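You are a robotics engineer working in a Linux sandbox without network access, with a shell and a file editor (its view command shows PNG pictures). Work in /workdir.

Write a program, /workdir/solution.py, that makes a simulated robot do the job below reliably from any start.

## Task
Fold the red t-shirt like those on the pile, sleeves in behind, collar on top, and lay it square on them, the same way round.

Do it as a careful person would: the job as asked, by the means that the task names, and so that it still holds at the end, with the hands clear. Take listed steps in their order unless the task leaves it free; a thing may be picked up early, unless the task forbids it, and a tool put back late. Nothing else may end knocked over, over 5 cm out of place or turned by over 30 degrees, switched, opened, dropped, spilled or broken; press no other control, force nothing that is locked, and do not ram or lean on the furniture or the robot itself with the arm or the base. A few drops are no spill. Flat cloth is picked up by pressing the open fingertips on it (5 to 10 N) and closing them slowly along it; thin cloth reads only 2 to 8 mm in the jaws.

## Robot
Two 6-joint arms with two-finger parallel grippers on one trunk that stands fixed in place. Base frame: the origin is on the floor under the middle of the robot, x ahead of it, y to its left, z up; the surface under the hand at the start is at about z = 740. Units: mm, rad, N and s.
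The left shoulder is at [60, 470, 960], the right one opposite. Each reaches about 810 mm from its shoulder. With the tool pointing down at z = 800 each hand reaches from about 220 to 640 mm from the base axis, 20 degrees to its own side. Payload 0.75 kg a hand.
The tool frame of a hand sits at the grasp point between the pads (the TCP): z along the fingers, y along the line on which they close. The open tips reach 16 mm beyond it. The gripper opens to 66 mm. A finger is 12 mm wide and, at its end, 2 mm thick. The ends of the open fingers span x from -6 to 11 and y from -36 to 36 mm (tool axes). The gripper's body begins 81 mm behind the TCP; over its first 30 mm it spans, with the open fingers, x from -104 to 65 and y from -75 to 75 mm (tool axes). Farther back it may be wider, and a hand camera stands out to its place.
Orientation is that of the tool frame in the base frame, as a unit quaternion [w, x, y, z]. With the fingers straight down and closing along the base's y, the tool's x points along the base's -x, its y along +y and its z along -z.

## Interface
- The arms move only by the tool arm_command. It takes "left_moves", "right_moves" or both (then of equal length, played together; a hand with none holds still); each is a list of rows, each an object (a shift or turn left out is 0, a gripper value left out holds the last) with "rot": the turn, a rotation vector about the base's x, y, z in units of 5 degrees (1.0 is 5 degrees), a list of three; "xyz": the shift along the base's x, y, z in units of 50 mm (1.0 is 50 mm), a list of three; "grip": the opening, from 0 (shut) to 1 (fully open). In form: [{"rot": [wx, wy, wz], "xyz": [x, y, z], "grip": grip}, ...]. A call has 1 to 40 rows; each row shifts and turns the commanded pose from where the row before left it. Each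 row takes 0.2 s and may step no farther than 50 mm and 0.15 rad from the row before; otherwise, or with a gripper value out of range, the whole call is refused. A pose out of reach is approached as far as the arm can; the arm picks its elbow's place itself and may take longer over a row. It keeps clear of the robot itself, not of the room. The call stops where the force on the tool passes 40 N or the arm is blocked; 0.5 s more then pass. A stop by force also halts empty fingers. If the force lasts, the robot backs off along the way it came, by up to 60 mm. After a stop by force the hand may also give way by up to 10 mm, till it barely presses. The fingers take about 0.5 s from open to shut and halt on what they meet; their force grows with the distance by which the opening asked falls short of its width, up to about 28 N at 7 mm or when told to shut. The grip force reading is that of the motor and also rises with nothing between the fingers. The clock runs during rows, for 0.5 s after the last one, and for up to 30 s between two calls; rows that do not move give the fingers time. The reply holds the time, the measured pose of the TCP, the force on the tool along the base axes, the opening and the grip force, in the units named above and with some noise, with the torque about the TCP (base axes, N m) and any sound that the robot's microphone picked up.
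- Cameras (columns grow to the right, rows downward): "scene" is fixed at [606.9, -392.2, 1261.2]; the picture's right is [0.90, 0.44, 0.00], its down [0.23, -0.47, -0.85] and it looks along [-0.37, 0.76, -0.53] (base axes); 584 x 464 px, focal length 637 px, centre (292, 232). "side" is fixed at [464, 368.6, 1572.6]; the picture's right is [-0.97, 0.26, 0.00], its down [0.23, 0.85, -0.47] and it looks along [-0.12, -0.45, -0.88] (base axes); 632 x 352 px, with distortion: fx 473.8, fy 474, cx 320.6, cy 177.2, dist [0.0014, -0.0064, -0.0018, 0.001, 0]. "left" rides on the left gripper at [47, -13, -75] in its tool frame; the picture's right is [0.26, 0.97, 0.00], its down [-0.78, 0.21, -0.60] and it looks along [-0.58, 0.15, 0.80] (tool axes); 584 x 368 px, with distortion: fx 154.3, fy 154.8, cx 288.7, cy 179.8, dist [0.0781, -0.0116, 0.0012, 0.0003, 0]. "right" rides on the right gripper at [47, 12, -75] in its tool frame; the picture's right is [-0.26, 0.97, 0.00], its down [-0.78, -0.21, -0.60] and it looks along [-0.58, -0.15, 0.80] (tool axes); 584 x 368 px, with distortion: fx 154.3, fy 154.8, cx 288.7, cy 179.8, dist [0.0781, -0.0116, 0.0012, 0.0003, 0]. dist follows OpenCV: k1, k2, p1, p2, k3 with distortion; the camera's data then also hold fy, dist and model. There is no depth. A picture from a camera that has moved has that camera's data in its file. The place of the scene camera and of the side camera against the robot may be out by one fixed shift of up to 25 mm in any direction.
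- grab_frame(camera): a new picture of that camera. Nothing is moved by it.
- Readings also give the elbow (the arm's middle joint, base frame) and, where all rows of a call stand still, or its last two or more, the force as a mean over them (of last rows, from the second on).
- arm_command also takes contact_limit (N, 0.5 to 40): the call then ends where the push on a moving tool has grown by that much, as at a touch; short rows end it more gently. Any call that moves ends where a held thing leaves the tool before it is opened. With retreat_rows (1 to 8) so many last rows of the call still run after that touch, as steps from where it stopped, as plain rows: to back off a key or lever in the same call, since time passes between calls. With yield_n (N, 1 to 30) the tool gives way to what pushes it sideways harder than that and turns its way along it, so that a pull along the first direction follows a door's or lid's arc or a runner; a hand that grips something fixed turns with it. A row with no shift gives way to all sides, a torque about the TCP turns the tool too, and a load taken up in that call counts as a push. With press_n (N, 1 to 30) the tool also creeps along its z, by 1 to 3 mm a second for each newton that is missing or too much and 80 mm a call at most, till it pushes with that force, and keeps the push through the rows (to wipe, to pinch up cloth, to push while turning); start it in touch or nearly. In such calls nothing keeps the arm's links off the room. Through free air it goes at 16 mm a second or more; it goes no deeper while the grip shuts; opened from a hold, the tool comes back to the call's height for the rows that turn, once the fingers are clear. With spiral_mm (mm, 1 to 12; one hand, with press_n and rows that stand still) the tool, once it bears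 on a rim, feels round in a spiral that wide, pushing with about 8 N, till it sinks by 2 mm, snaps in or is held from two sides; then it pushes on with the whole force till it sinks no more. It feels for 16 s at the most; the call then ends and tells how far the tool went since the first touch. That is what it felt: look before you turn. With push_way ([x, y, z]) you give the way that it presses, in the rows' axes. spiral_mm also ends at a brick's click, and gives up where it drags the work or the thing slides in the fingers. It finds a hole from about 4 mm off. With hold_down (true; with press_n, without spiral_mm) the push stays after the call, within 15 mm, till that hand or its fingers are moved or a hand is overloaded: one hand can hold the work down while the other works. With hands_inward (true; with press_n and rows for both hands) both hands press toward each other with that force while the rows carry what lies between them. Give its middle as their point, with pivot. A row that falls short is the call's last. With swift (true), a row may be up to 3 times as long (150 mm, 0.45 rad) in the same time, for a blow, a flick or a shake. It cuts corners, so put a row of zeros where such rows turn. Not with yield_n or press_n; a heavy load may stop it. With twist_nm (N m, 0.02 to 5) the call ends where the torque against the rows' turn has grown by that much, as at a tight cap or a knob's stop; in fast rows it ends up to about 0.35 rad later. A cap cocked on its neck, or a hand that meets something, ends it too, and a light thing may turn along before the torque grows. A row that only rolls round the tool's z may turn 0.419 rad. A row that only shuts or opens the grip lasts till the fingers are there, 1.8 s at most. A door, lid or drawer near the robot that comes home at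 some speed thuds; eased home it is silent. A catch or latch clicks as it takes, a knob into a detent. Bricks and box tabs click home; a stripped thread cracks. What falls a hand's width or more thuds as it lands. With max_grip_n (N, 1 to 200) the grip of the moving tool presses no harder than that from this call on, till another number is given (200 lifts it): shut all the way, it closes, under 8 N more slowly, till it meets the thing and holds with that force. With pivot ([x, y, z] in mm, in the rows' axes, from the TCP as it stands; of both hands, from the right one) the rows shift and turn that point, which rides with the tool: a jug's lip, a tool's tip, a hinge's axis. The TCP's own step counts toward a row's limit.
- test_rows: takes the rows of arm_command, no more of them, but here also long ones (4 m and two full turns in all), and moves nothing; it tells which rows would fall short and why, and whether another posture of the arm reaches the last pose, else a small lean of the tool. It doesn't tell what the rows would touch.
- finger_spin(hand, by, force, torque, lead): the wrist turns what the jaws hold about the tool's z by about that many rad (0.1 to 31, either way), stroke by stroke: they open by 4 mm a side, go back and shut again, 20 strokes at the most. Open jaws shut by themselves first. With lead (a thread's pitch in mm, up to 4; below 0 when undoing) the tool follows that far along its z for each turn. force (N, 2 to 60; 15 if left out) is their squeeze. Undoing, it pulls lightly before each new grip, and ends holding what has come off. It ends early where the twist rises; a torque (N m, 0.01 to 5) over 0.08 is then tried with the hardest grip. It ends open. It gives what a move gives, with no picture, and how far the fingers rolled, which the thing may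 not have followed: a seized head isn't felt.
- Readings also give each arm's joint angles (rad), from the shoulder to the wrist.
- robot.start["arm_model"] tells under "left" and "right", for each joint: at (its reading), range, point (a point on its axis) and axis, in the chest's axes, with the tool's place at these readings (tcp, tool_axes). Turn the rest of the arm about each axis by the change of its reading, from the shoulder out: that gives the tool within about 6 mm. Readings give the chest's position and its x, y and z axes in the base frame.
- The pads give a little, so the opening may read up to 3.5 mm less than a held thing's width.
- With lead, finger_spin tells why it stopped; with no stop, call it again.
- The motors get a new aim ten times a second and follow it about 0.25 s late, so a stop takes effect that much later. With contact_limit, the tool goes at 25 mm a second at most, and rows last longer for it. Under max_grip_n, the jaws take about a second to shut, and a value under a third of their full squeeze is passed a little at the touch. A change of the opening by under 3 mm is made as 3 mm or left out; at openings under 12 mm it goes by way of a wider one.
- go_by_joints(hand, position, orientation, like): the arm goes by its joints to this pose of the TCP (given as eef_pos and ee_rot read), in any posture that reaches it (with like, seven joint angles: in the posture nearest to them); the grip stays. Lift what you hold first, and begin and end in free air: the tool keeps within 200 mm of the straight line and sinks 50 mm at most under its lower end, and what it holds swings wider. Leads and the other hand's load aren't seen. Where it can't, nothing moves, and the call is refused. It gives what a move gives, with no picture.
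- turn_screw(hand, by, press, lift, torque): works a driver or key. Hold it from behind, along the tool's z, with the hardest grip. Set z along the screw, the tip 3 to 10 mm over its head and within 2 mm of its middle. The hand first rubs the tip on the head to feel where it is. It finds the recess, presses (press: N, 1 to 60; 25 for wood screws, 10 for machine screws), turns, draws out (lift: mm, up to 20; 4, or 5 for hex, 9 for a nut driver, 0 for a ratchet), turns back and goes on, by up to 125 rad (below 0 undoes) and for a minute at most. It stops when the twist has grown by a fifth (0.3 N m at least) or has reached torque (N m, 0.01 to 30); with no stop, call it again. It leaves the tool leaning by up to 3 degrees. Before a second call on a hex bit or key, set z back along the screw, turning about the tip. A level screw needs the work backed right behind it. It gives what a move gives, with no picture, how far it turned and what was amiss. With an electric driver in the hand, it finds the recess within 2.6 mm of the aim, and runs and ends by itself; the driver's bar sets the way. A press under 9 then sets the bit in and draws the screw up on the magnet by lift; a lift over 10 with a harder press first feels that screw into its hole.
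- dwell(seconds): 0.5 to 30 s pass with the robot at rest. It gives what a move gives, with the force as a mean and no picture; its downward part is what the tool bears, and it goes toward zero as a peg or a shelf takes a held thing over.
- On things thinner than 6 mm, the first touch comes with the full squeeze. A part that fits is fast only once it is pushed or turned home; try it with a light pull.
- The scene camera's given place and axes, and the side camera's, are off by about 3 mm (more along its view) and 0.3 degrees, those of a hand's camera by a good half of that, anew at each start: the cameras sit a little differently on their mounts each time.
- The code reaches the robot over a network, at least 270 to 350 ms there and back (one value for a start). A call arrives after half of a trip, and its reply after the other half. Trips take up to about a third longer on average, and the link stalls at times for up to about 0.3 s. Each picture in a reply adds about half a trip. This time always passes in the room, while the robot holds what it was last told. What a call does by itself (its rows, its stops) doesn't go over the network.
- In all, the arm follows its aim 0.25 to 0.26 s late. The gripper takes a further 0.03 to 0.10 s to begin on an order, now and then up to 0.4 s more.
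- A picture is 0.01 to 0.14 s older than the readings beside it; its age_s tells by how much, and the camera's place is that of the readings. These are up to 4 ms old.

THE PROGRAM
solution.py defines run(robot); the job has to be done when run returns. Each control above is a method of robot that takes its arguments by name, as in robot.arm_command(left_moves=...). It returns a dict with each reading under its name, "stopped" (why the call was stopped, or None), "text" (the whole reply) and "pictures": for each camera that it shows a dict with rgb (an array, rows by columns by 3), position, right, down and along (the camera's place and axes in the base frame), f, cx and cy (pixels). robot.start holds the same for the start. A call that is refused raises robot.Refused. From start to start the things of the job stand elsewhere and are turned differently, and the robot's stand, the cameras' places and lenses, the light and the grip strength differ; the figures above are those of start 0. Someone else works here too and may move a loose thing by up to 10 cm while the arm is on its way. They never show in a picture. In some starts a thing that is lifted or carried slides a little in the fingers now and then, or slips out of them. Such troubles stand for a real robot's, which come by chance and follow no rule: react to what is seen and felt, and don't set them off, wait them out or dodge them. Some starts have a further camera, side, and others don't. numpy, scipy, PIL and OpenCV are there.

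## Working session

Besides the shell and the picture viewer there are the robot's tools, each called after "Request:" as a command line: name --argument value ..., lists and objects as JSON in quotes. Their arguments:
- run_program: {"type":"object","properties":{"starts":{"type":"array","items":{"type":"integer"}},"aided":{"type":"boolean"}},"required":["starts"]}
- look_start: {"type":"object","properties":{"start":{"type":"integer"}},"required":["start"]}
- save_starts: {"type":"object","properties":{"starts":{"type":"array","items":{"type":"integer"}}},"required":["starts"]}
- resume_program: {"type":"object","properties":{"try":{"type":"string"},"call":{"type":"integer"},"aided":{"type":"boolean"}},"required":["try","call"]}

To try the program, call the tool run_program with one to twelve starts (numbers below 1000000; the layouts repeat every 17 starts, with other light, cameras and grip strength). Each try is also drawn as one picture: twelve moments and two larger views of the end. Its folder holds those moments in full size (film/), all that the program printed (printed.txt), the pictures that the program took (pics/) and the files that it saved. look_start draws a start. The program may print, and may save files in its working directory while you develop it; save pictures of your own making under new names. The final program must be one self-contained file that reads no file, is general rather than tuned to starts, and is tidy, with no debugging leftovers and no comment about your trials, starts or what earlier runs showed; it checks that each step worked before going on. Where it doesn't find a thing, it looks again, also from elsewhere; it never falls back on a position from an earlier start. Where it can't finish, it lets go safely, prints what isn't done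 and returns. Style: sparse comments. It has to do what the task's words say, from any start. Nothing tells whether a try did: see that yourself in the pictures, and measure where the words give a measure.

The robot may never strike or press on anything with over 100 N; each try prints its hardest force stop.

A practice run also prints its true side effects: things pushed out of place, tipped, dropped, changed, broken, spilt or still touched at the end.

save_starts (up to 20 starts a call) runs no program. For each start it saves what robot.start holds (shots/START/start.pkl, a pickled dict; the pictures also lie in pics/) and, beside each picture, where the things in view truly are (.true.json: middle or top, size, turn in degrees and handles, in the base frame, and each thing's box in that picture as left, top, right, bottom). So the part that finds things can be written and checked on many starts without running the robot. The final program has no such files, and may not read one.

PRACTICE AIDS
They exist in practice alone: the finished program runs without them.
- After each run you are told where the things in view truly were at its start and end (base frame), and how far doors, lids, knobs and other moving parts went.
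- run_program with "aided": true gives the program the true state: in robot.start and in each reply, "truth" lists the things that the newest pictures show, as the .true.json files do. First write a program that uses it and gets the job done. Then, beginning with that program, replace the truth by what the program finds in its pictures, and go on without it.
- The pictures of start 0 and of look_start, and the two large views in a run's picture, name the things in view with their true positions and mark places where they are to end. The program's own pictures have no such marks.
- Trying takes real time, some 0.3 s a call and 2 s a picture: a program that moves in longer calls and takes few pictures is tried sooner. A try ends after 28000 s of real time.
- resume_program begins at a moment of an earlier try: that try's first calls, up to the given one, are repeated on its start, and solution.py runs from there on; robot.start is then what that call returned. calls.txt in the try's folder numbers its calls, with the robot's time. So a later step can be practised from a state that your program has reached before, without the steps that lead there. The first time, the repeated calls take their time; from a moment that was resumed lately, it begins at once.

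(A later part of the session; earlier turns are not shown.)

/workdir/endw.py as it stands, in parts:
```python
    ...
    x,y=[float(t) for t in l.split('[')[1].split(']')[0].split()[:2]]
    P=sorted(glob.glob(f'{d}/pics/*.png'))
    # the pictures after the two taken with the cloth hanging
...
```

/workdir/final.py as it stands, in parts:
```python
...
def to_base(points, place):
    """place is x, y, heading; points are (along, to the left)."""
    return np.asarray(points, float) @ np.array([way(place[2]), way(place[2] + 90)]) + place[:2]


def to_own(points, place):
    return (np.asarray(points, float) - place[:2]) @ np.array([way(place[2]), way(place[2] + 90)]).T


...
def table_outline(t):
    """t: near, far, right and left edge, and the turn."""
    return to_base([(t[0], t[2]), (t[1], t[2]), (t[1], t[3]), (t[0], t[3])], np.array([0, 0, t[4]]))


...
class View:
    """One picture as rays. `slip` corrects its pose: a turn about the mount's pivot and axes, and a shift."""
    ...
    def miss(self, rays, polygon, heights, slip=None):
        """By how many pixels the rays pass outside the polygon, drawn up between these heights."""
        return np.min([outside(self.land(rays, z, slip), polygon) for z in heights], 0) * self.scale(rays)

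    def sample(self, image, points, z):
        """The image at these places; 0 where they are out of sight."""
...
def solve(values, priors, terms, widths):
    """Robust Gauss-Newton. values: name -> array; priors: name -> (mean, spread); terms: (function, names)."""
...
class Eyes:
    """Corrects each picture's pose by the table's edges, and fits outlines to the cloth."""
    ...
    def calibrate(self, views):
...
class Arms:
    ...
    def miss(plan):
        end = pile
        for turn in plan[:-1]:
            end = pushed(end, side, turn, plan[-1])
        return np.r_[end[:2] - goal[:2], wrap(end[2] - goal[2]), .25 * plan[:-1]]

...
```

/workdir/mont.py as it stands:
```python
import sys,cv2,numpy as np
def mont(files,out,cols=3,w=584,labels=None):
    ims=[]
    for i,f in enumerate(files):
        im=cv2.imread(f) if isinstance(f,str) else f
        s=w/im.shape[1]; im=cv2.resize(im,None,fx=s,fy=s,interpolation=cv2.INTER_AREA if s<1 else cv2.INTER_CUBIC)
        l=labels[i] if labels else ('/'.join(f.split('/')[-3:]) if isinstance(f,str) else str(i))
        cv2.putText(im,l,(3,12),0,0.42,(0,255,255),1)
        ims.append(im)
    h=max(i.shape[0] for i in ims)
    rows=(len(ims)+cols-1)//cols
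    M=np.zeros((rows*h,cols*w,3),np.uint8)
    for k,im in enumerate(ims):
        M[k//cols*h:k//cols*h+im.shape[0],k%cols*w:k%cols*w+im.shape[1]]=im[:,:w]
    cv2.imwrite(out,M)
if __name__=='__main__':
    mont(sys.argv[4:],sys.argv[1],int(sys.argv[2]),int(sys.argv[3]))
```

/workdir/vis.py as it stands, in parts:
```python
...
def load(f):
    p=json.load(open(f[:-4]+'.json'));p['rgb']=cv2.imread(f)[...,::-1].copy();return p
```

View /workdir/v/a.png

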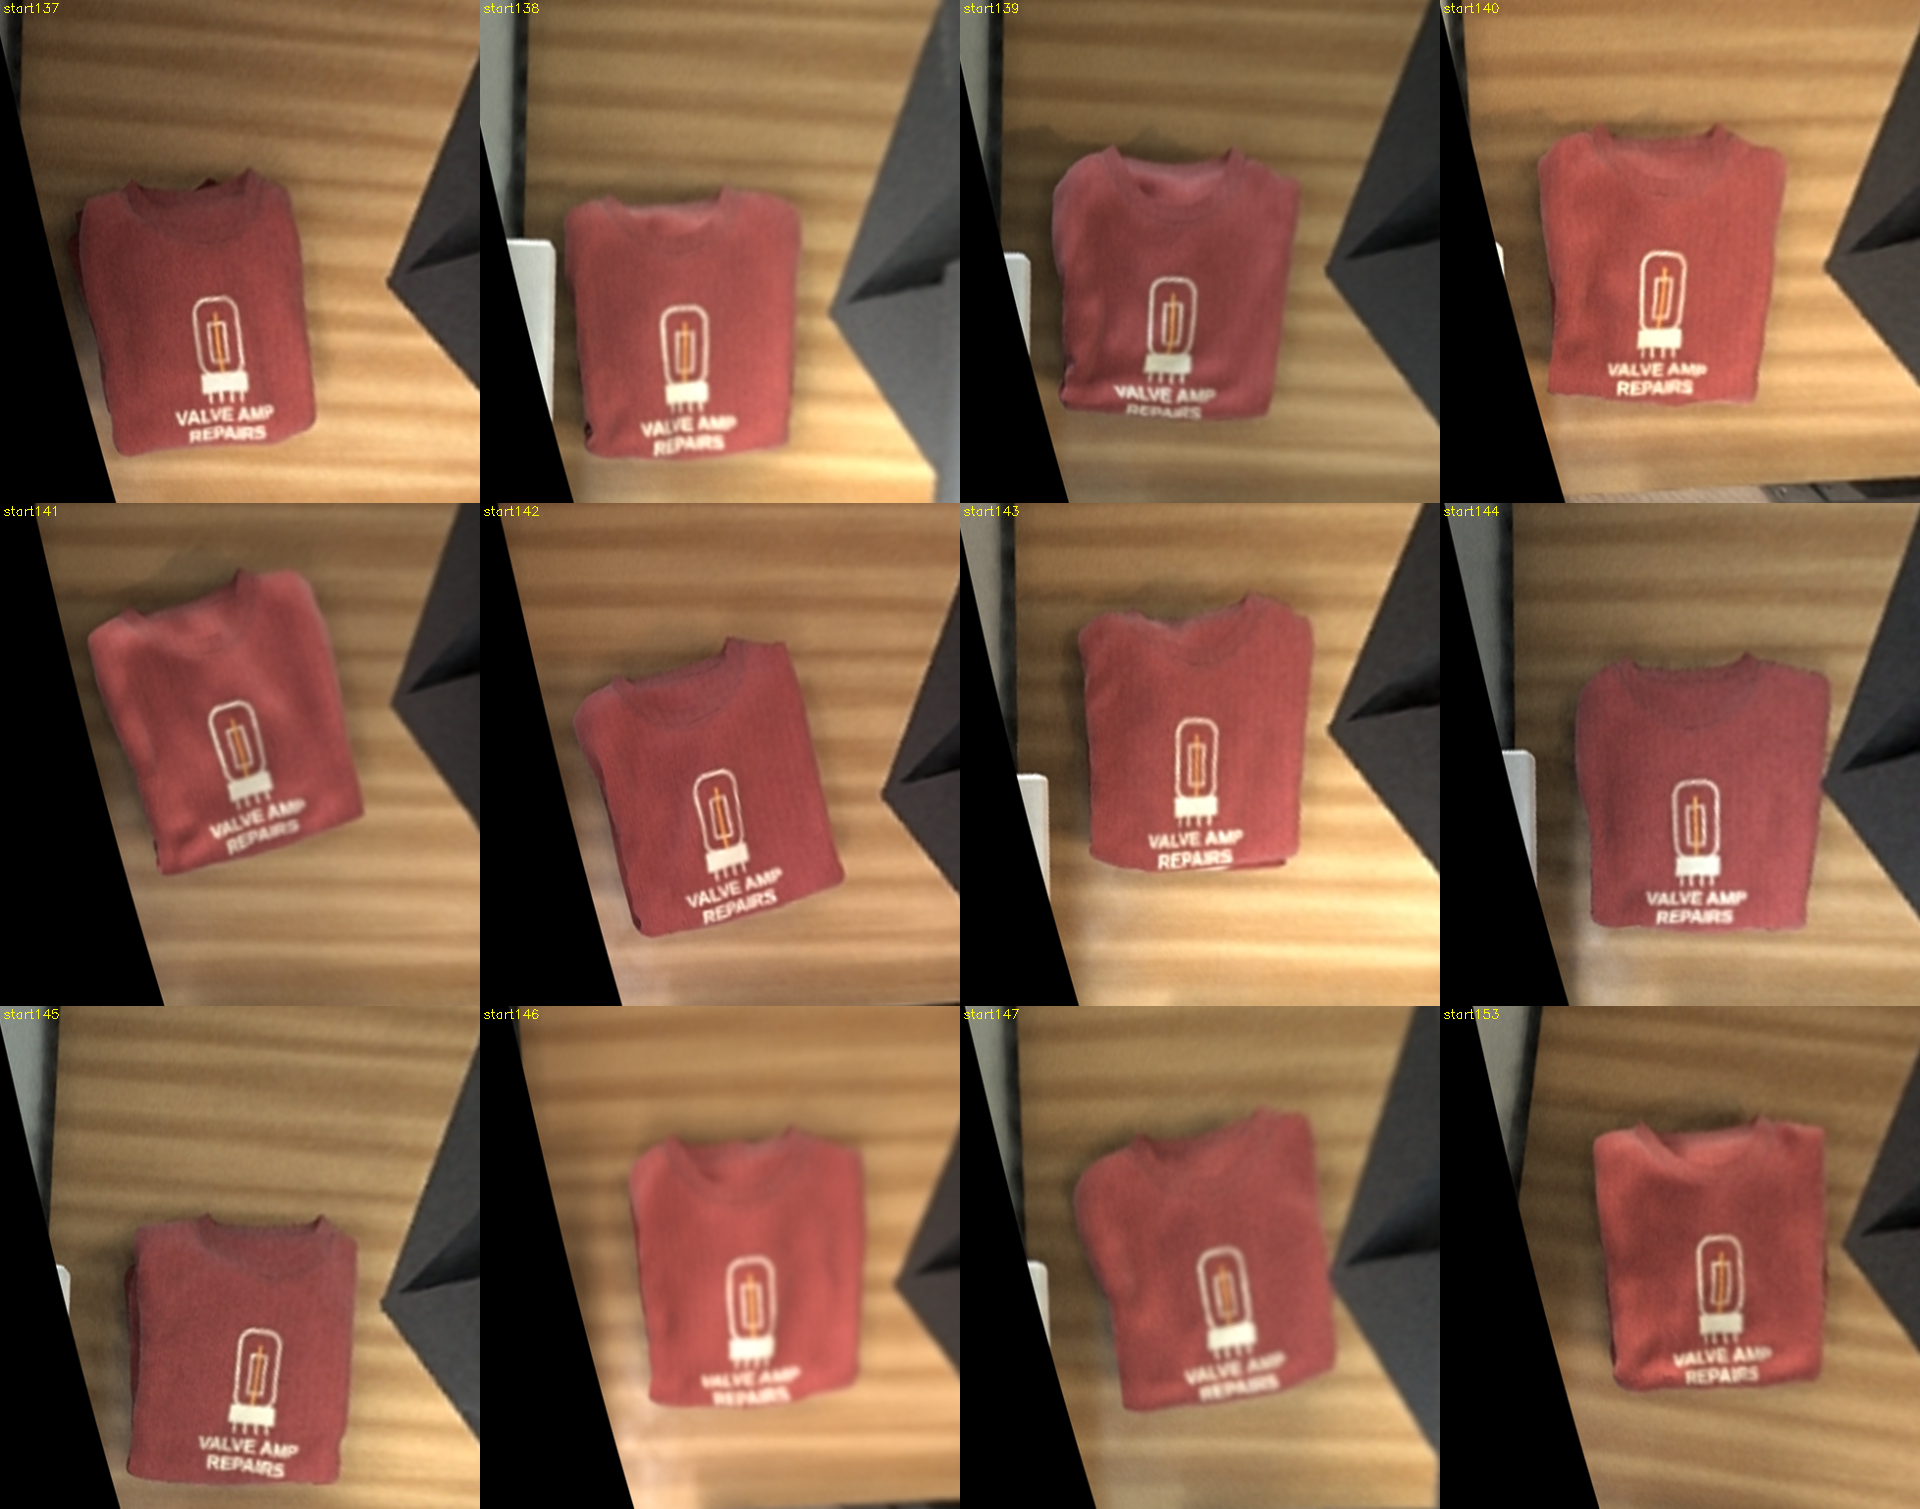

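View /workdir/runs/030_start153/film.png

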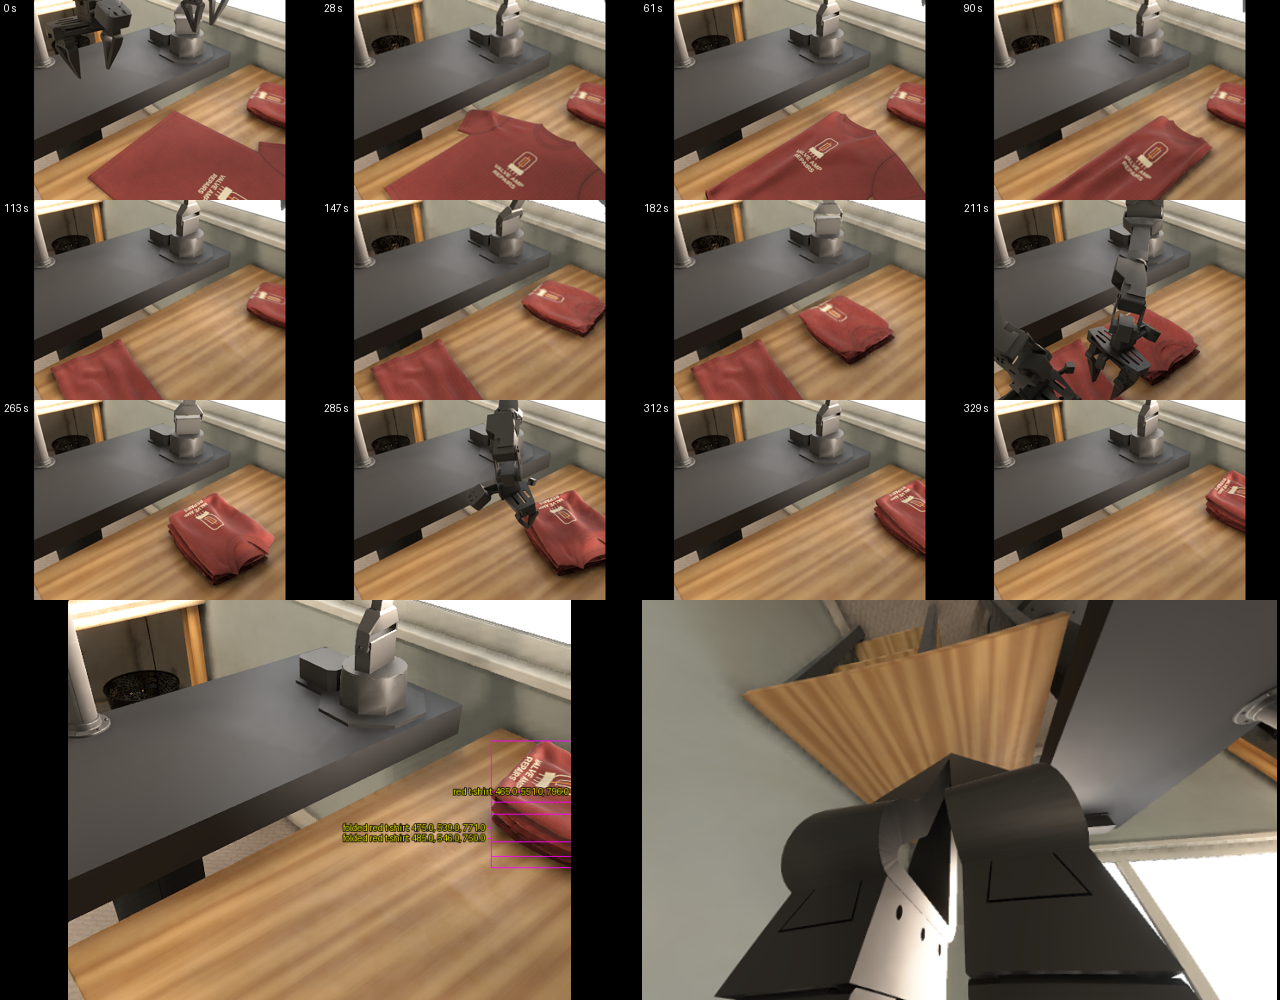

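```bash
cd /workdir && ls runs/030_start137 runs/030_start137/pics | head -60; cat runs/030_start137/pics/169_left.json; echo; head -20 runs/030_start137/calls.txt; tail -8 runs/030_start137/calls.txt; cat oc.py | head -70
```

```text
runs/030_start137:
calls.txt
film
film.png
pics
printed.txt
solution.py

runs/030_start137/pics:
000_left.json
000_left.png
000_right.json
000_right.png
000_scene.json
000_scene.png
000_side.json
000_side.png
002_left.json
002_left.png
003_right.json
003_right.png
005_scene.json
005_scene.png
007_left.json
007_left.png
008_right.json
008_right.png
009_scene.json
009_scene.png
011_scene.json
011_scene.png
018_left.json
018_left.png
019_right.json
019_right.png
020_scene.json
020_scene.png
022_scene.json
022_scene.png
034_left.json
034_left.png
035_right.json
035_right.png
036_scene.json
036_scene.png
038_scene.json
038_scene.png
050_left.json
050_left.png
051_right.json
051_right.png
052_scene.json
052_scene.png
055_scene.json
055_scene.png
062_left.json
062_left.png
063_right.json
063_right.png
064_scene.json
{"position": [349.0, 624.8, 1237.3], "right": [0.9664, 0.2568, -0.0005], "down": [0.2058, -0.7731, 0.6], "along": [0.1537, -0.5801, -0.8], "f": 154.3, "cx": 288.7, "cy": 179.8, "fy": 154.8, "dist": [0.0781, -0.0116, 0.0012, 0.0003, 0], "model": "radial", "age_s": 0.044}
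1 4.3 s arm_command
2 4.6 s grab_frame
3 5.0 s grab_frame
4 5.5 s grab_frame
5 8.5 s arm_command
6 8.8 s grab_frame
7 9.2 s grab_frame
8 9.7 s grab_frame
9 13.8 s arm_command
10 14.1 s grab_frame
11 16.1 s arm_command
12 20.3 s arm_command
13 22.1 s arm_command
14 25.9 s arm_command
15 26.2 s grab_frame
16 26.6 s grab_frame
17 27.1 s grab_frame
18 30.2 s arm_command
19 30.5 s grab_frame
20 32.5 s arm_command
144 286.2 s arm_command
145 286.4 s grab_frame
146 288.4 s arm_command
147 292.0 s arm_command
148 294.2 s arm_command
149 297.6 s arm_command
150 298.0 s grab_frame
151 298.5 s grab_frame
import sys,re,glob,numpy as np
np.set_printoptions(suppress=True,precision=0,linewidth=220)
run=int(sys.argv[1])
for d in sorted(glob.glob(f'runs/{run:03d}_start*'),key=lambda d:int(d.split('start')[1])):
    L=open(d+'/log.txt').read().split('\n');print('==',d.split('start')[1],L[0].split('{')[-1].split('}')[0].replace("'",'').replace(' ',''));tag=None;out={};p0=None;tp=None
    for l in L:
        if 'NOT DONE' in l or ('stopped' in l and 'pinch' not in l): print('   !',l[:170])
        if l.startswith('HOME'): print('  ',l)
        if "TRUTH {'name': 'folded" in l:
            t=eval(l[8:])
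            if t['centre'][2]>765: tp=np.r_[t['centre'][:2],t['yaw']+90];p0=tp if p0 is None else p0
        if l.startswith('PILE'): pile=np.array(l.split('[')[1].split(']')[0].split(),float)
        if l.startswith('SHIRT'):
            fr=np.array(l.split('[')[1].split(']')[0].split(),float);tag='f'+l.split()[2]
            if tag<'f2': tag=None
        if 'trace_end' in l: tag='end';fr=tp if tp is not None else pile;ov=l[16:]
        if tag and "TRUTH {'name': 'red" in l:
            t=eval(l[8:]);a=np.radians(fr[2]);R=np.array([[np.cos(a),np.sin(a)],[-np.sin(a),np.cos(a)]])
            o=lambda c:np.c_[(np.array(c)[:,:2]-fr[:2])@R.T,np.array(c)[:,2]-740].round().astype(int)
            c=o(t['own_corners']);b=np.array(sorted(o(t['corners']).tolist()));n=sorted(b[:2].tolist(),key=lambda q:-q[1]);f=sorted(b[2:].tolist(),key=lambda q:-q[1]);k=o([t['neck']])[0]
            s=f"hem {c[0,1]:4d}{c[1,1]:4d} slv {c[2,1]:4d}{c[3,1]:4d} near {n[0][1]:4d}{n[1][1]:5d} ={n[0][1]-n[1][1]} far {f[0][1]:4d}{f[1][1]:5d} ={f[0][1]-f[1][1]}"
            if tag!='f2': s+=f" | u near {n[0][0]} {n[1][0]} far {f[0][0]} {f[1][0]} hem {c[0,0]} {c[1,0]} neck {k[0]},{k[1]} top {t['top_z']-740:.0f} zmin {min(c[:,2].min(),b[:,2].min())}"
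            if tag=='end': s+=f" pile {tp-p0 if tp is not None else ''}{ov}"
            out[tag+('2' if tag=='end' and 'end' in out else '')]=s;tag=None
    for k,s in out.items(): print('  ',k.ljust(4),s)
```

```bash
cd /workdir && cat > meas.py <<'E'
"""usage: meas.py RUN ; truth of the pile's top shirt in truth_RUN.txt: start x y turn"""
import sys,glob,cv2,numpy as np
import final as F
from vis import load
from mont import mont
N=sys.argv[1]
T={int(l.split()[0]):[float(x) for x in l.split()[1:]] for l in open(f'truth_{N}.txt') if l.strip()}
ims=[];labs=[]
for s,(x,y,turn,nx,ny) in T.items():
    d=f'runs/{N}_start{s}'
    fs=[f for f in sorted(glob.glob(d+'/pics/*.png')) if not f.split('/')[-1].startswith('000')]
    V=lambda f:F.View(f.split('_')[-1][:-4],load(f))
    first=[V(f) for f in fs[:5]]
    e=F.Eyes();e.calibrate(first)
    f=[f for f in fs if f.endswith('left.png')][-1]
    v=V(f)
    e.mounts['left']=np.zeros(6)
    # free registration of this one picture by the table's edges
    vals={'s':np.zeros(6)}
    top=F.table_outline(e.table)
    F.solve(vals,{'s':(0,np.repeat([4,3.],3))},[(lambda s:v.miss(v.rim,top,[F.TABLE],s),['s'])],[30,20,15,10,6,4,3,2,2])
    v.slip=vals['s']
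    place=np.array([x,y,turn+90])
    # anchor the picture on the new shirt's true middle, which removes the rest of the camera's error
    Z=795
    u=np.arange(190,-190,-1.);w=np.arange(190,-190,-1.)
    U,W=np.meshgrid(u,w,indexing='ij')
    P=F.to_base(np.dstack([U,W]),place)
    rgb=load(f)['rgb']
    im=np.dstack([v.sample(rgb[...,c],P,Z) for c in (2,1,0)]).clip(0,255).astype('u1')
    m=v.sample(v.cloth,P,Z)>.5
    rows=[np.flatnonzero(m[190-k]) for k in (-90,-45,0,45,90)]
    wid=[(int(w[r[0]]),int(w[r[-1]])) for r in rows if len(r)]
    cols=[np.flatnonzero(m[:,190-k]) for k in (-75,0,75)]
    ln=[(int(u[c[-1]]),int(u[c[0]])) for c in cols if len(c)]
    off=F.to_own((nx,ny),place).round()
    print(s,'true middle off',off,'| width',[a-b for a,b in wid],'length',[b-a for a,b in ln],'| sides',wid,'ends',ln)
    for g,col in ((0,(0,255,0)),(25,(255,255,0)),(-25,(255,255,0))):
        cv2.rectangle(im,(190-107-g,190-122-g),(190+107+g,190+122+g),col,1)
    ims.append(im);labs.append(str(s))
mont(ims,'v/a.png',4,440,labs)
E
cat > truth_030.txt <<'E'
137 420 568 -75 400 565
138 380 578 -86 382 586
139 414 573 -95 417 578
140 414 570 -95 409 567
141 484 550 -76 480 554
142 415 547 -79 411 549
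143 460 568 -93 465 571
144 404 551 -91 401 560
145 382 552 -86 382 550
146 425 536 -90 421 537
147 432 557 -86 429 562
153 475 539 -81 465 551
E
python3 meas.py 030
```

```text
137 true middle off [-20.   2.] | width [190, 193, 201, 211, 185] length [243, 211, 226] | sides [(95, -95), (93, -100), (91, -110), (95, -116), (83, -102)] ends [(-139, 104), (-105, 106), (-123, 103)]
138 true middle off [3. 8.] | width [187, 194, 200, 210, 215] length [235, 200, 234] | sides [(100, -87), (101, -93), (103, -97), (108, -102), (109, -106)] ends [(-110, 125), (-83, 117), (-111, 123)]
139 true middle off [3. 5.] | width [191, 196, 206, 221, 224] length [233, 214, 240] | sides [(94, -97), (96, -100), (102, -104), (115, -106), (117, -107)] ends [(-102, 131), (-89, 125), (-109, 131)]
140 true middle off [-5. -3.] | width [191, 195, 206, 214, 216] length [232, 239, 237] | sides [(94, -97), (95, -100), (101, -105), (108, -106), (107, -109)] ends [(-123, 109), (-128, 111), (-125, 112)]
141 true middle off [-3.  5.] | width [194, 198, 207, 214, 211] length [239, 239, 242] | sides [(97, -97), (99, -99), (103, -104), (110, -104), (110, -101)] ends [(-116, 123), (-122, 117), (-122, 120)]
142 true middle off [-4.  3.] | width [198, 199, 197, 204, 203] length [235, 211, 231] | sides [(96, -102), (96, -103), (94, -103), (102, -102), (103, -100)] ends [(-116, 119), (-100, 111), (-123, 108)]
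143 true middle off [5. 3.] | width [185, 190, 196, 204, 213] length [238, 194, 228] | sides [(92, -93), (95, -95), (99, -97), (104, -100), (109, -104)] ends [(-106, 132), (-75, 119), (-109, 119)]
144 true middle off [-3.  9.] | width [196, 204, 221, 225, 222] length [233, 238, 246] | sides [(107, -89), (108, -96), (119, -102), (122, -103), (116, -106)] ends [(-125, 108), (-129, 109), (-125, 121)]
145 true middle off [-0. -2.] | width [192, 198, 203, 208, 207] length [239, 237, 234] | sides [(102, -90), (96, -102), (96, -107), (98, -110), (90, -117)] ends [(-120, 119), (-117, 120), (-112, 122)]
146 true middle off [-4.  1.] | width [189, 194, 203, 208, 209] length [225, 199, 238] | sides [(93, -96), (96, -98), (101, -102), (104, -104), (105, -104)] ends [(-111, 114), (-84, 115), (-120, 118)]
147 true middle off [-3.  5.] | width [196, 199, 211, 217, 208] length [235, 202, 240] | sides [(102, -94), (104, -95), (116, -95), (125, -92), (117, -91)] ends [(-113, 122), (-88, 114), (-131, 109)]
153 true middle off [-8. 13.] | width [190, 197, 201, 209, 210] length [236, 196, 242] | sides [(99, -91), (100, -97), (102, -99), (107, -102), (107, -103)] ends [(-119, 117), (-83, 113), (-124, 118)]
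```

View /workdir/v/a.png

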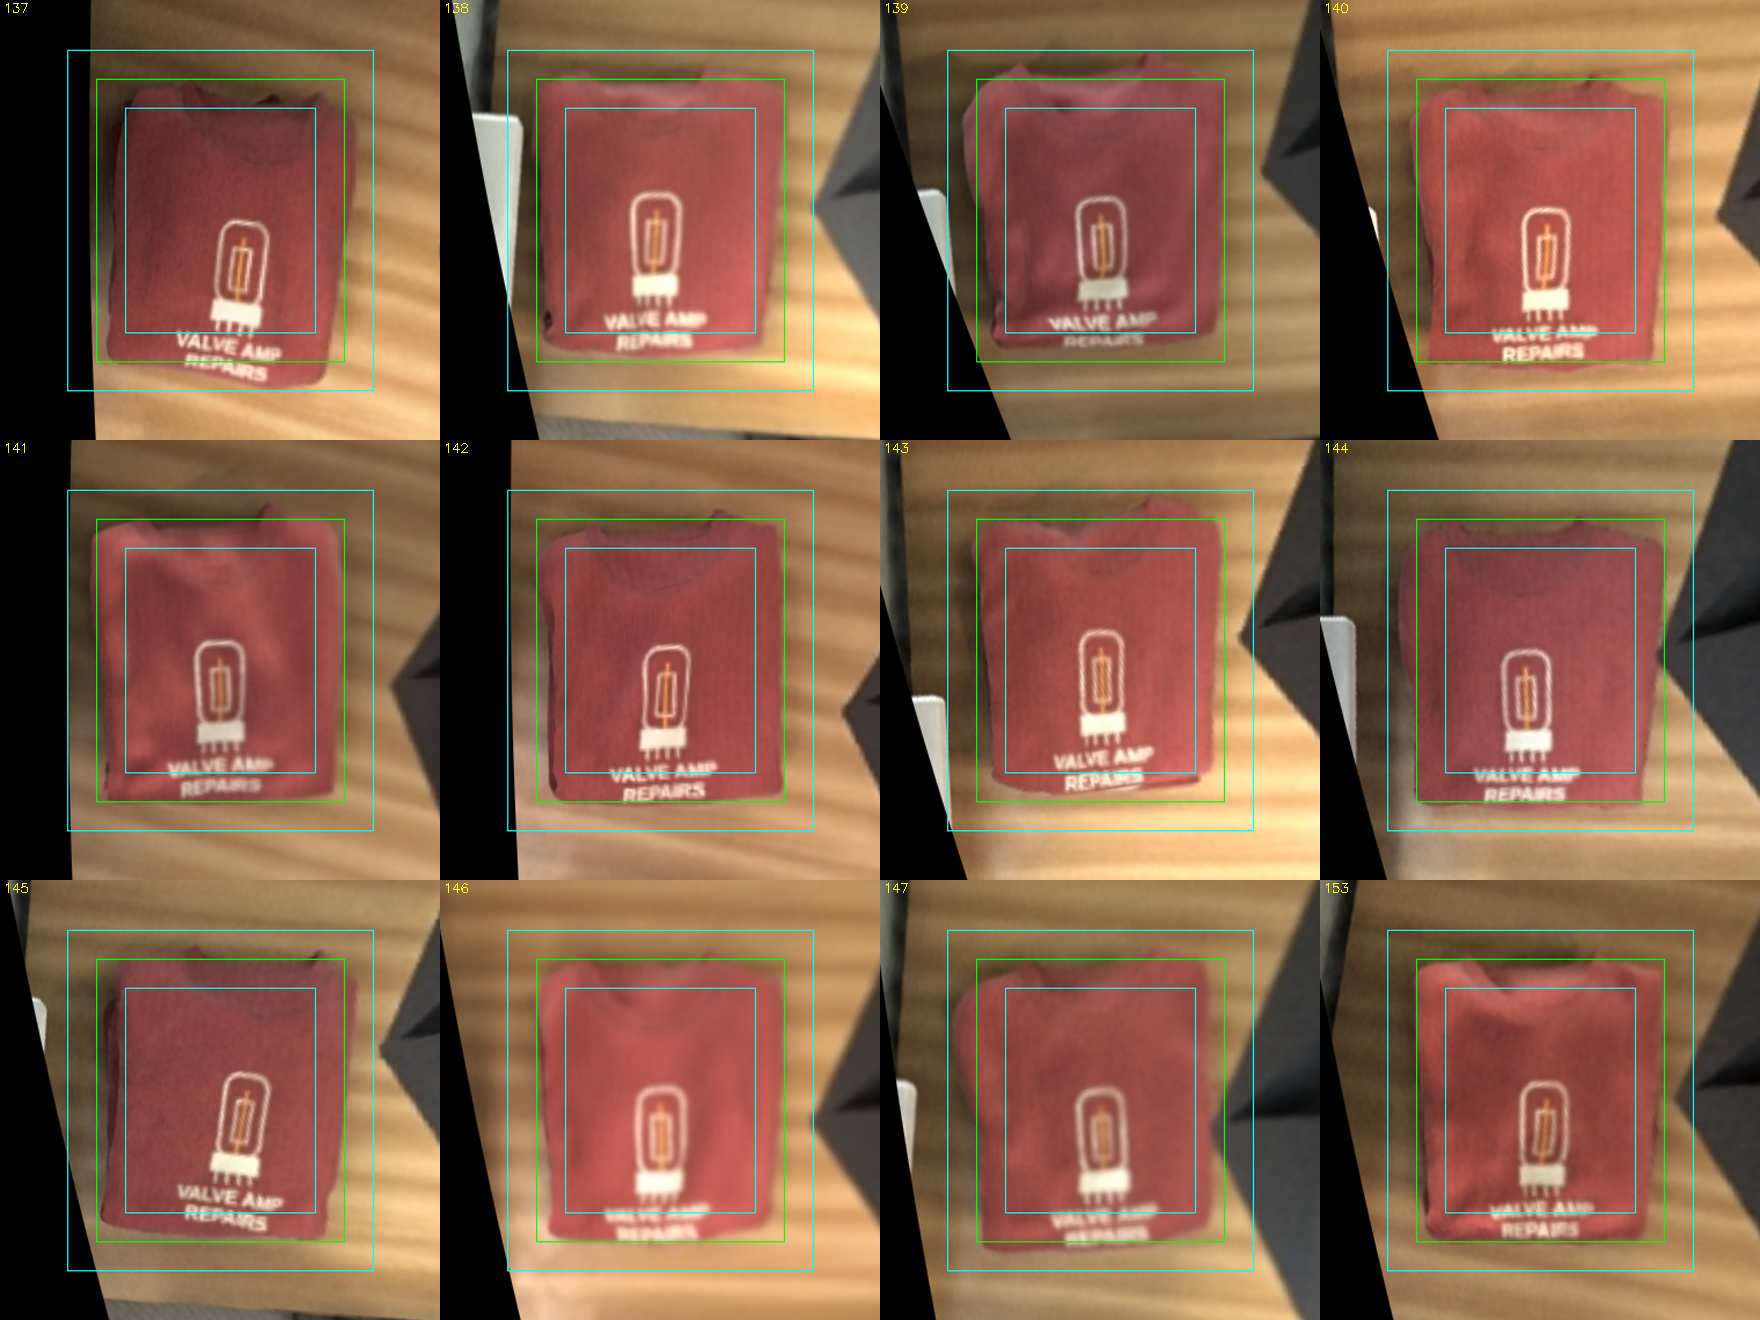

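```bash
cd /workdir && cat > seq.py <<'E'
import sys,glob,cv2,numpy as np
from vis import *
from mont import mont
d=sys.argv[1];n=int(sys.argv[2]);cam=sys.argv[3]
fs=sorted(glob.glob(d+f'/pics/*_{cam}.png'))[-n:]
ims=[]
for f in fs:
    p=load(f)
    ims.append(top(p,z=790,x0=170,x1=650,y0=-20,y1=780,s=1.3,grid=False) if cam=='left' else cv2.imread(f))
mont(ims,'v/a.png',3,615,[f.split('/')[-1] for f in fs])
E
python3 seq.py runs/030_start137 12 left; cp v/a.png v/b.png;  python3 seq.py runs/030_start137 15 scene
```

```text
(no output)
```

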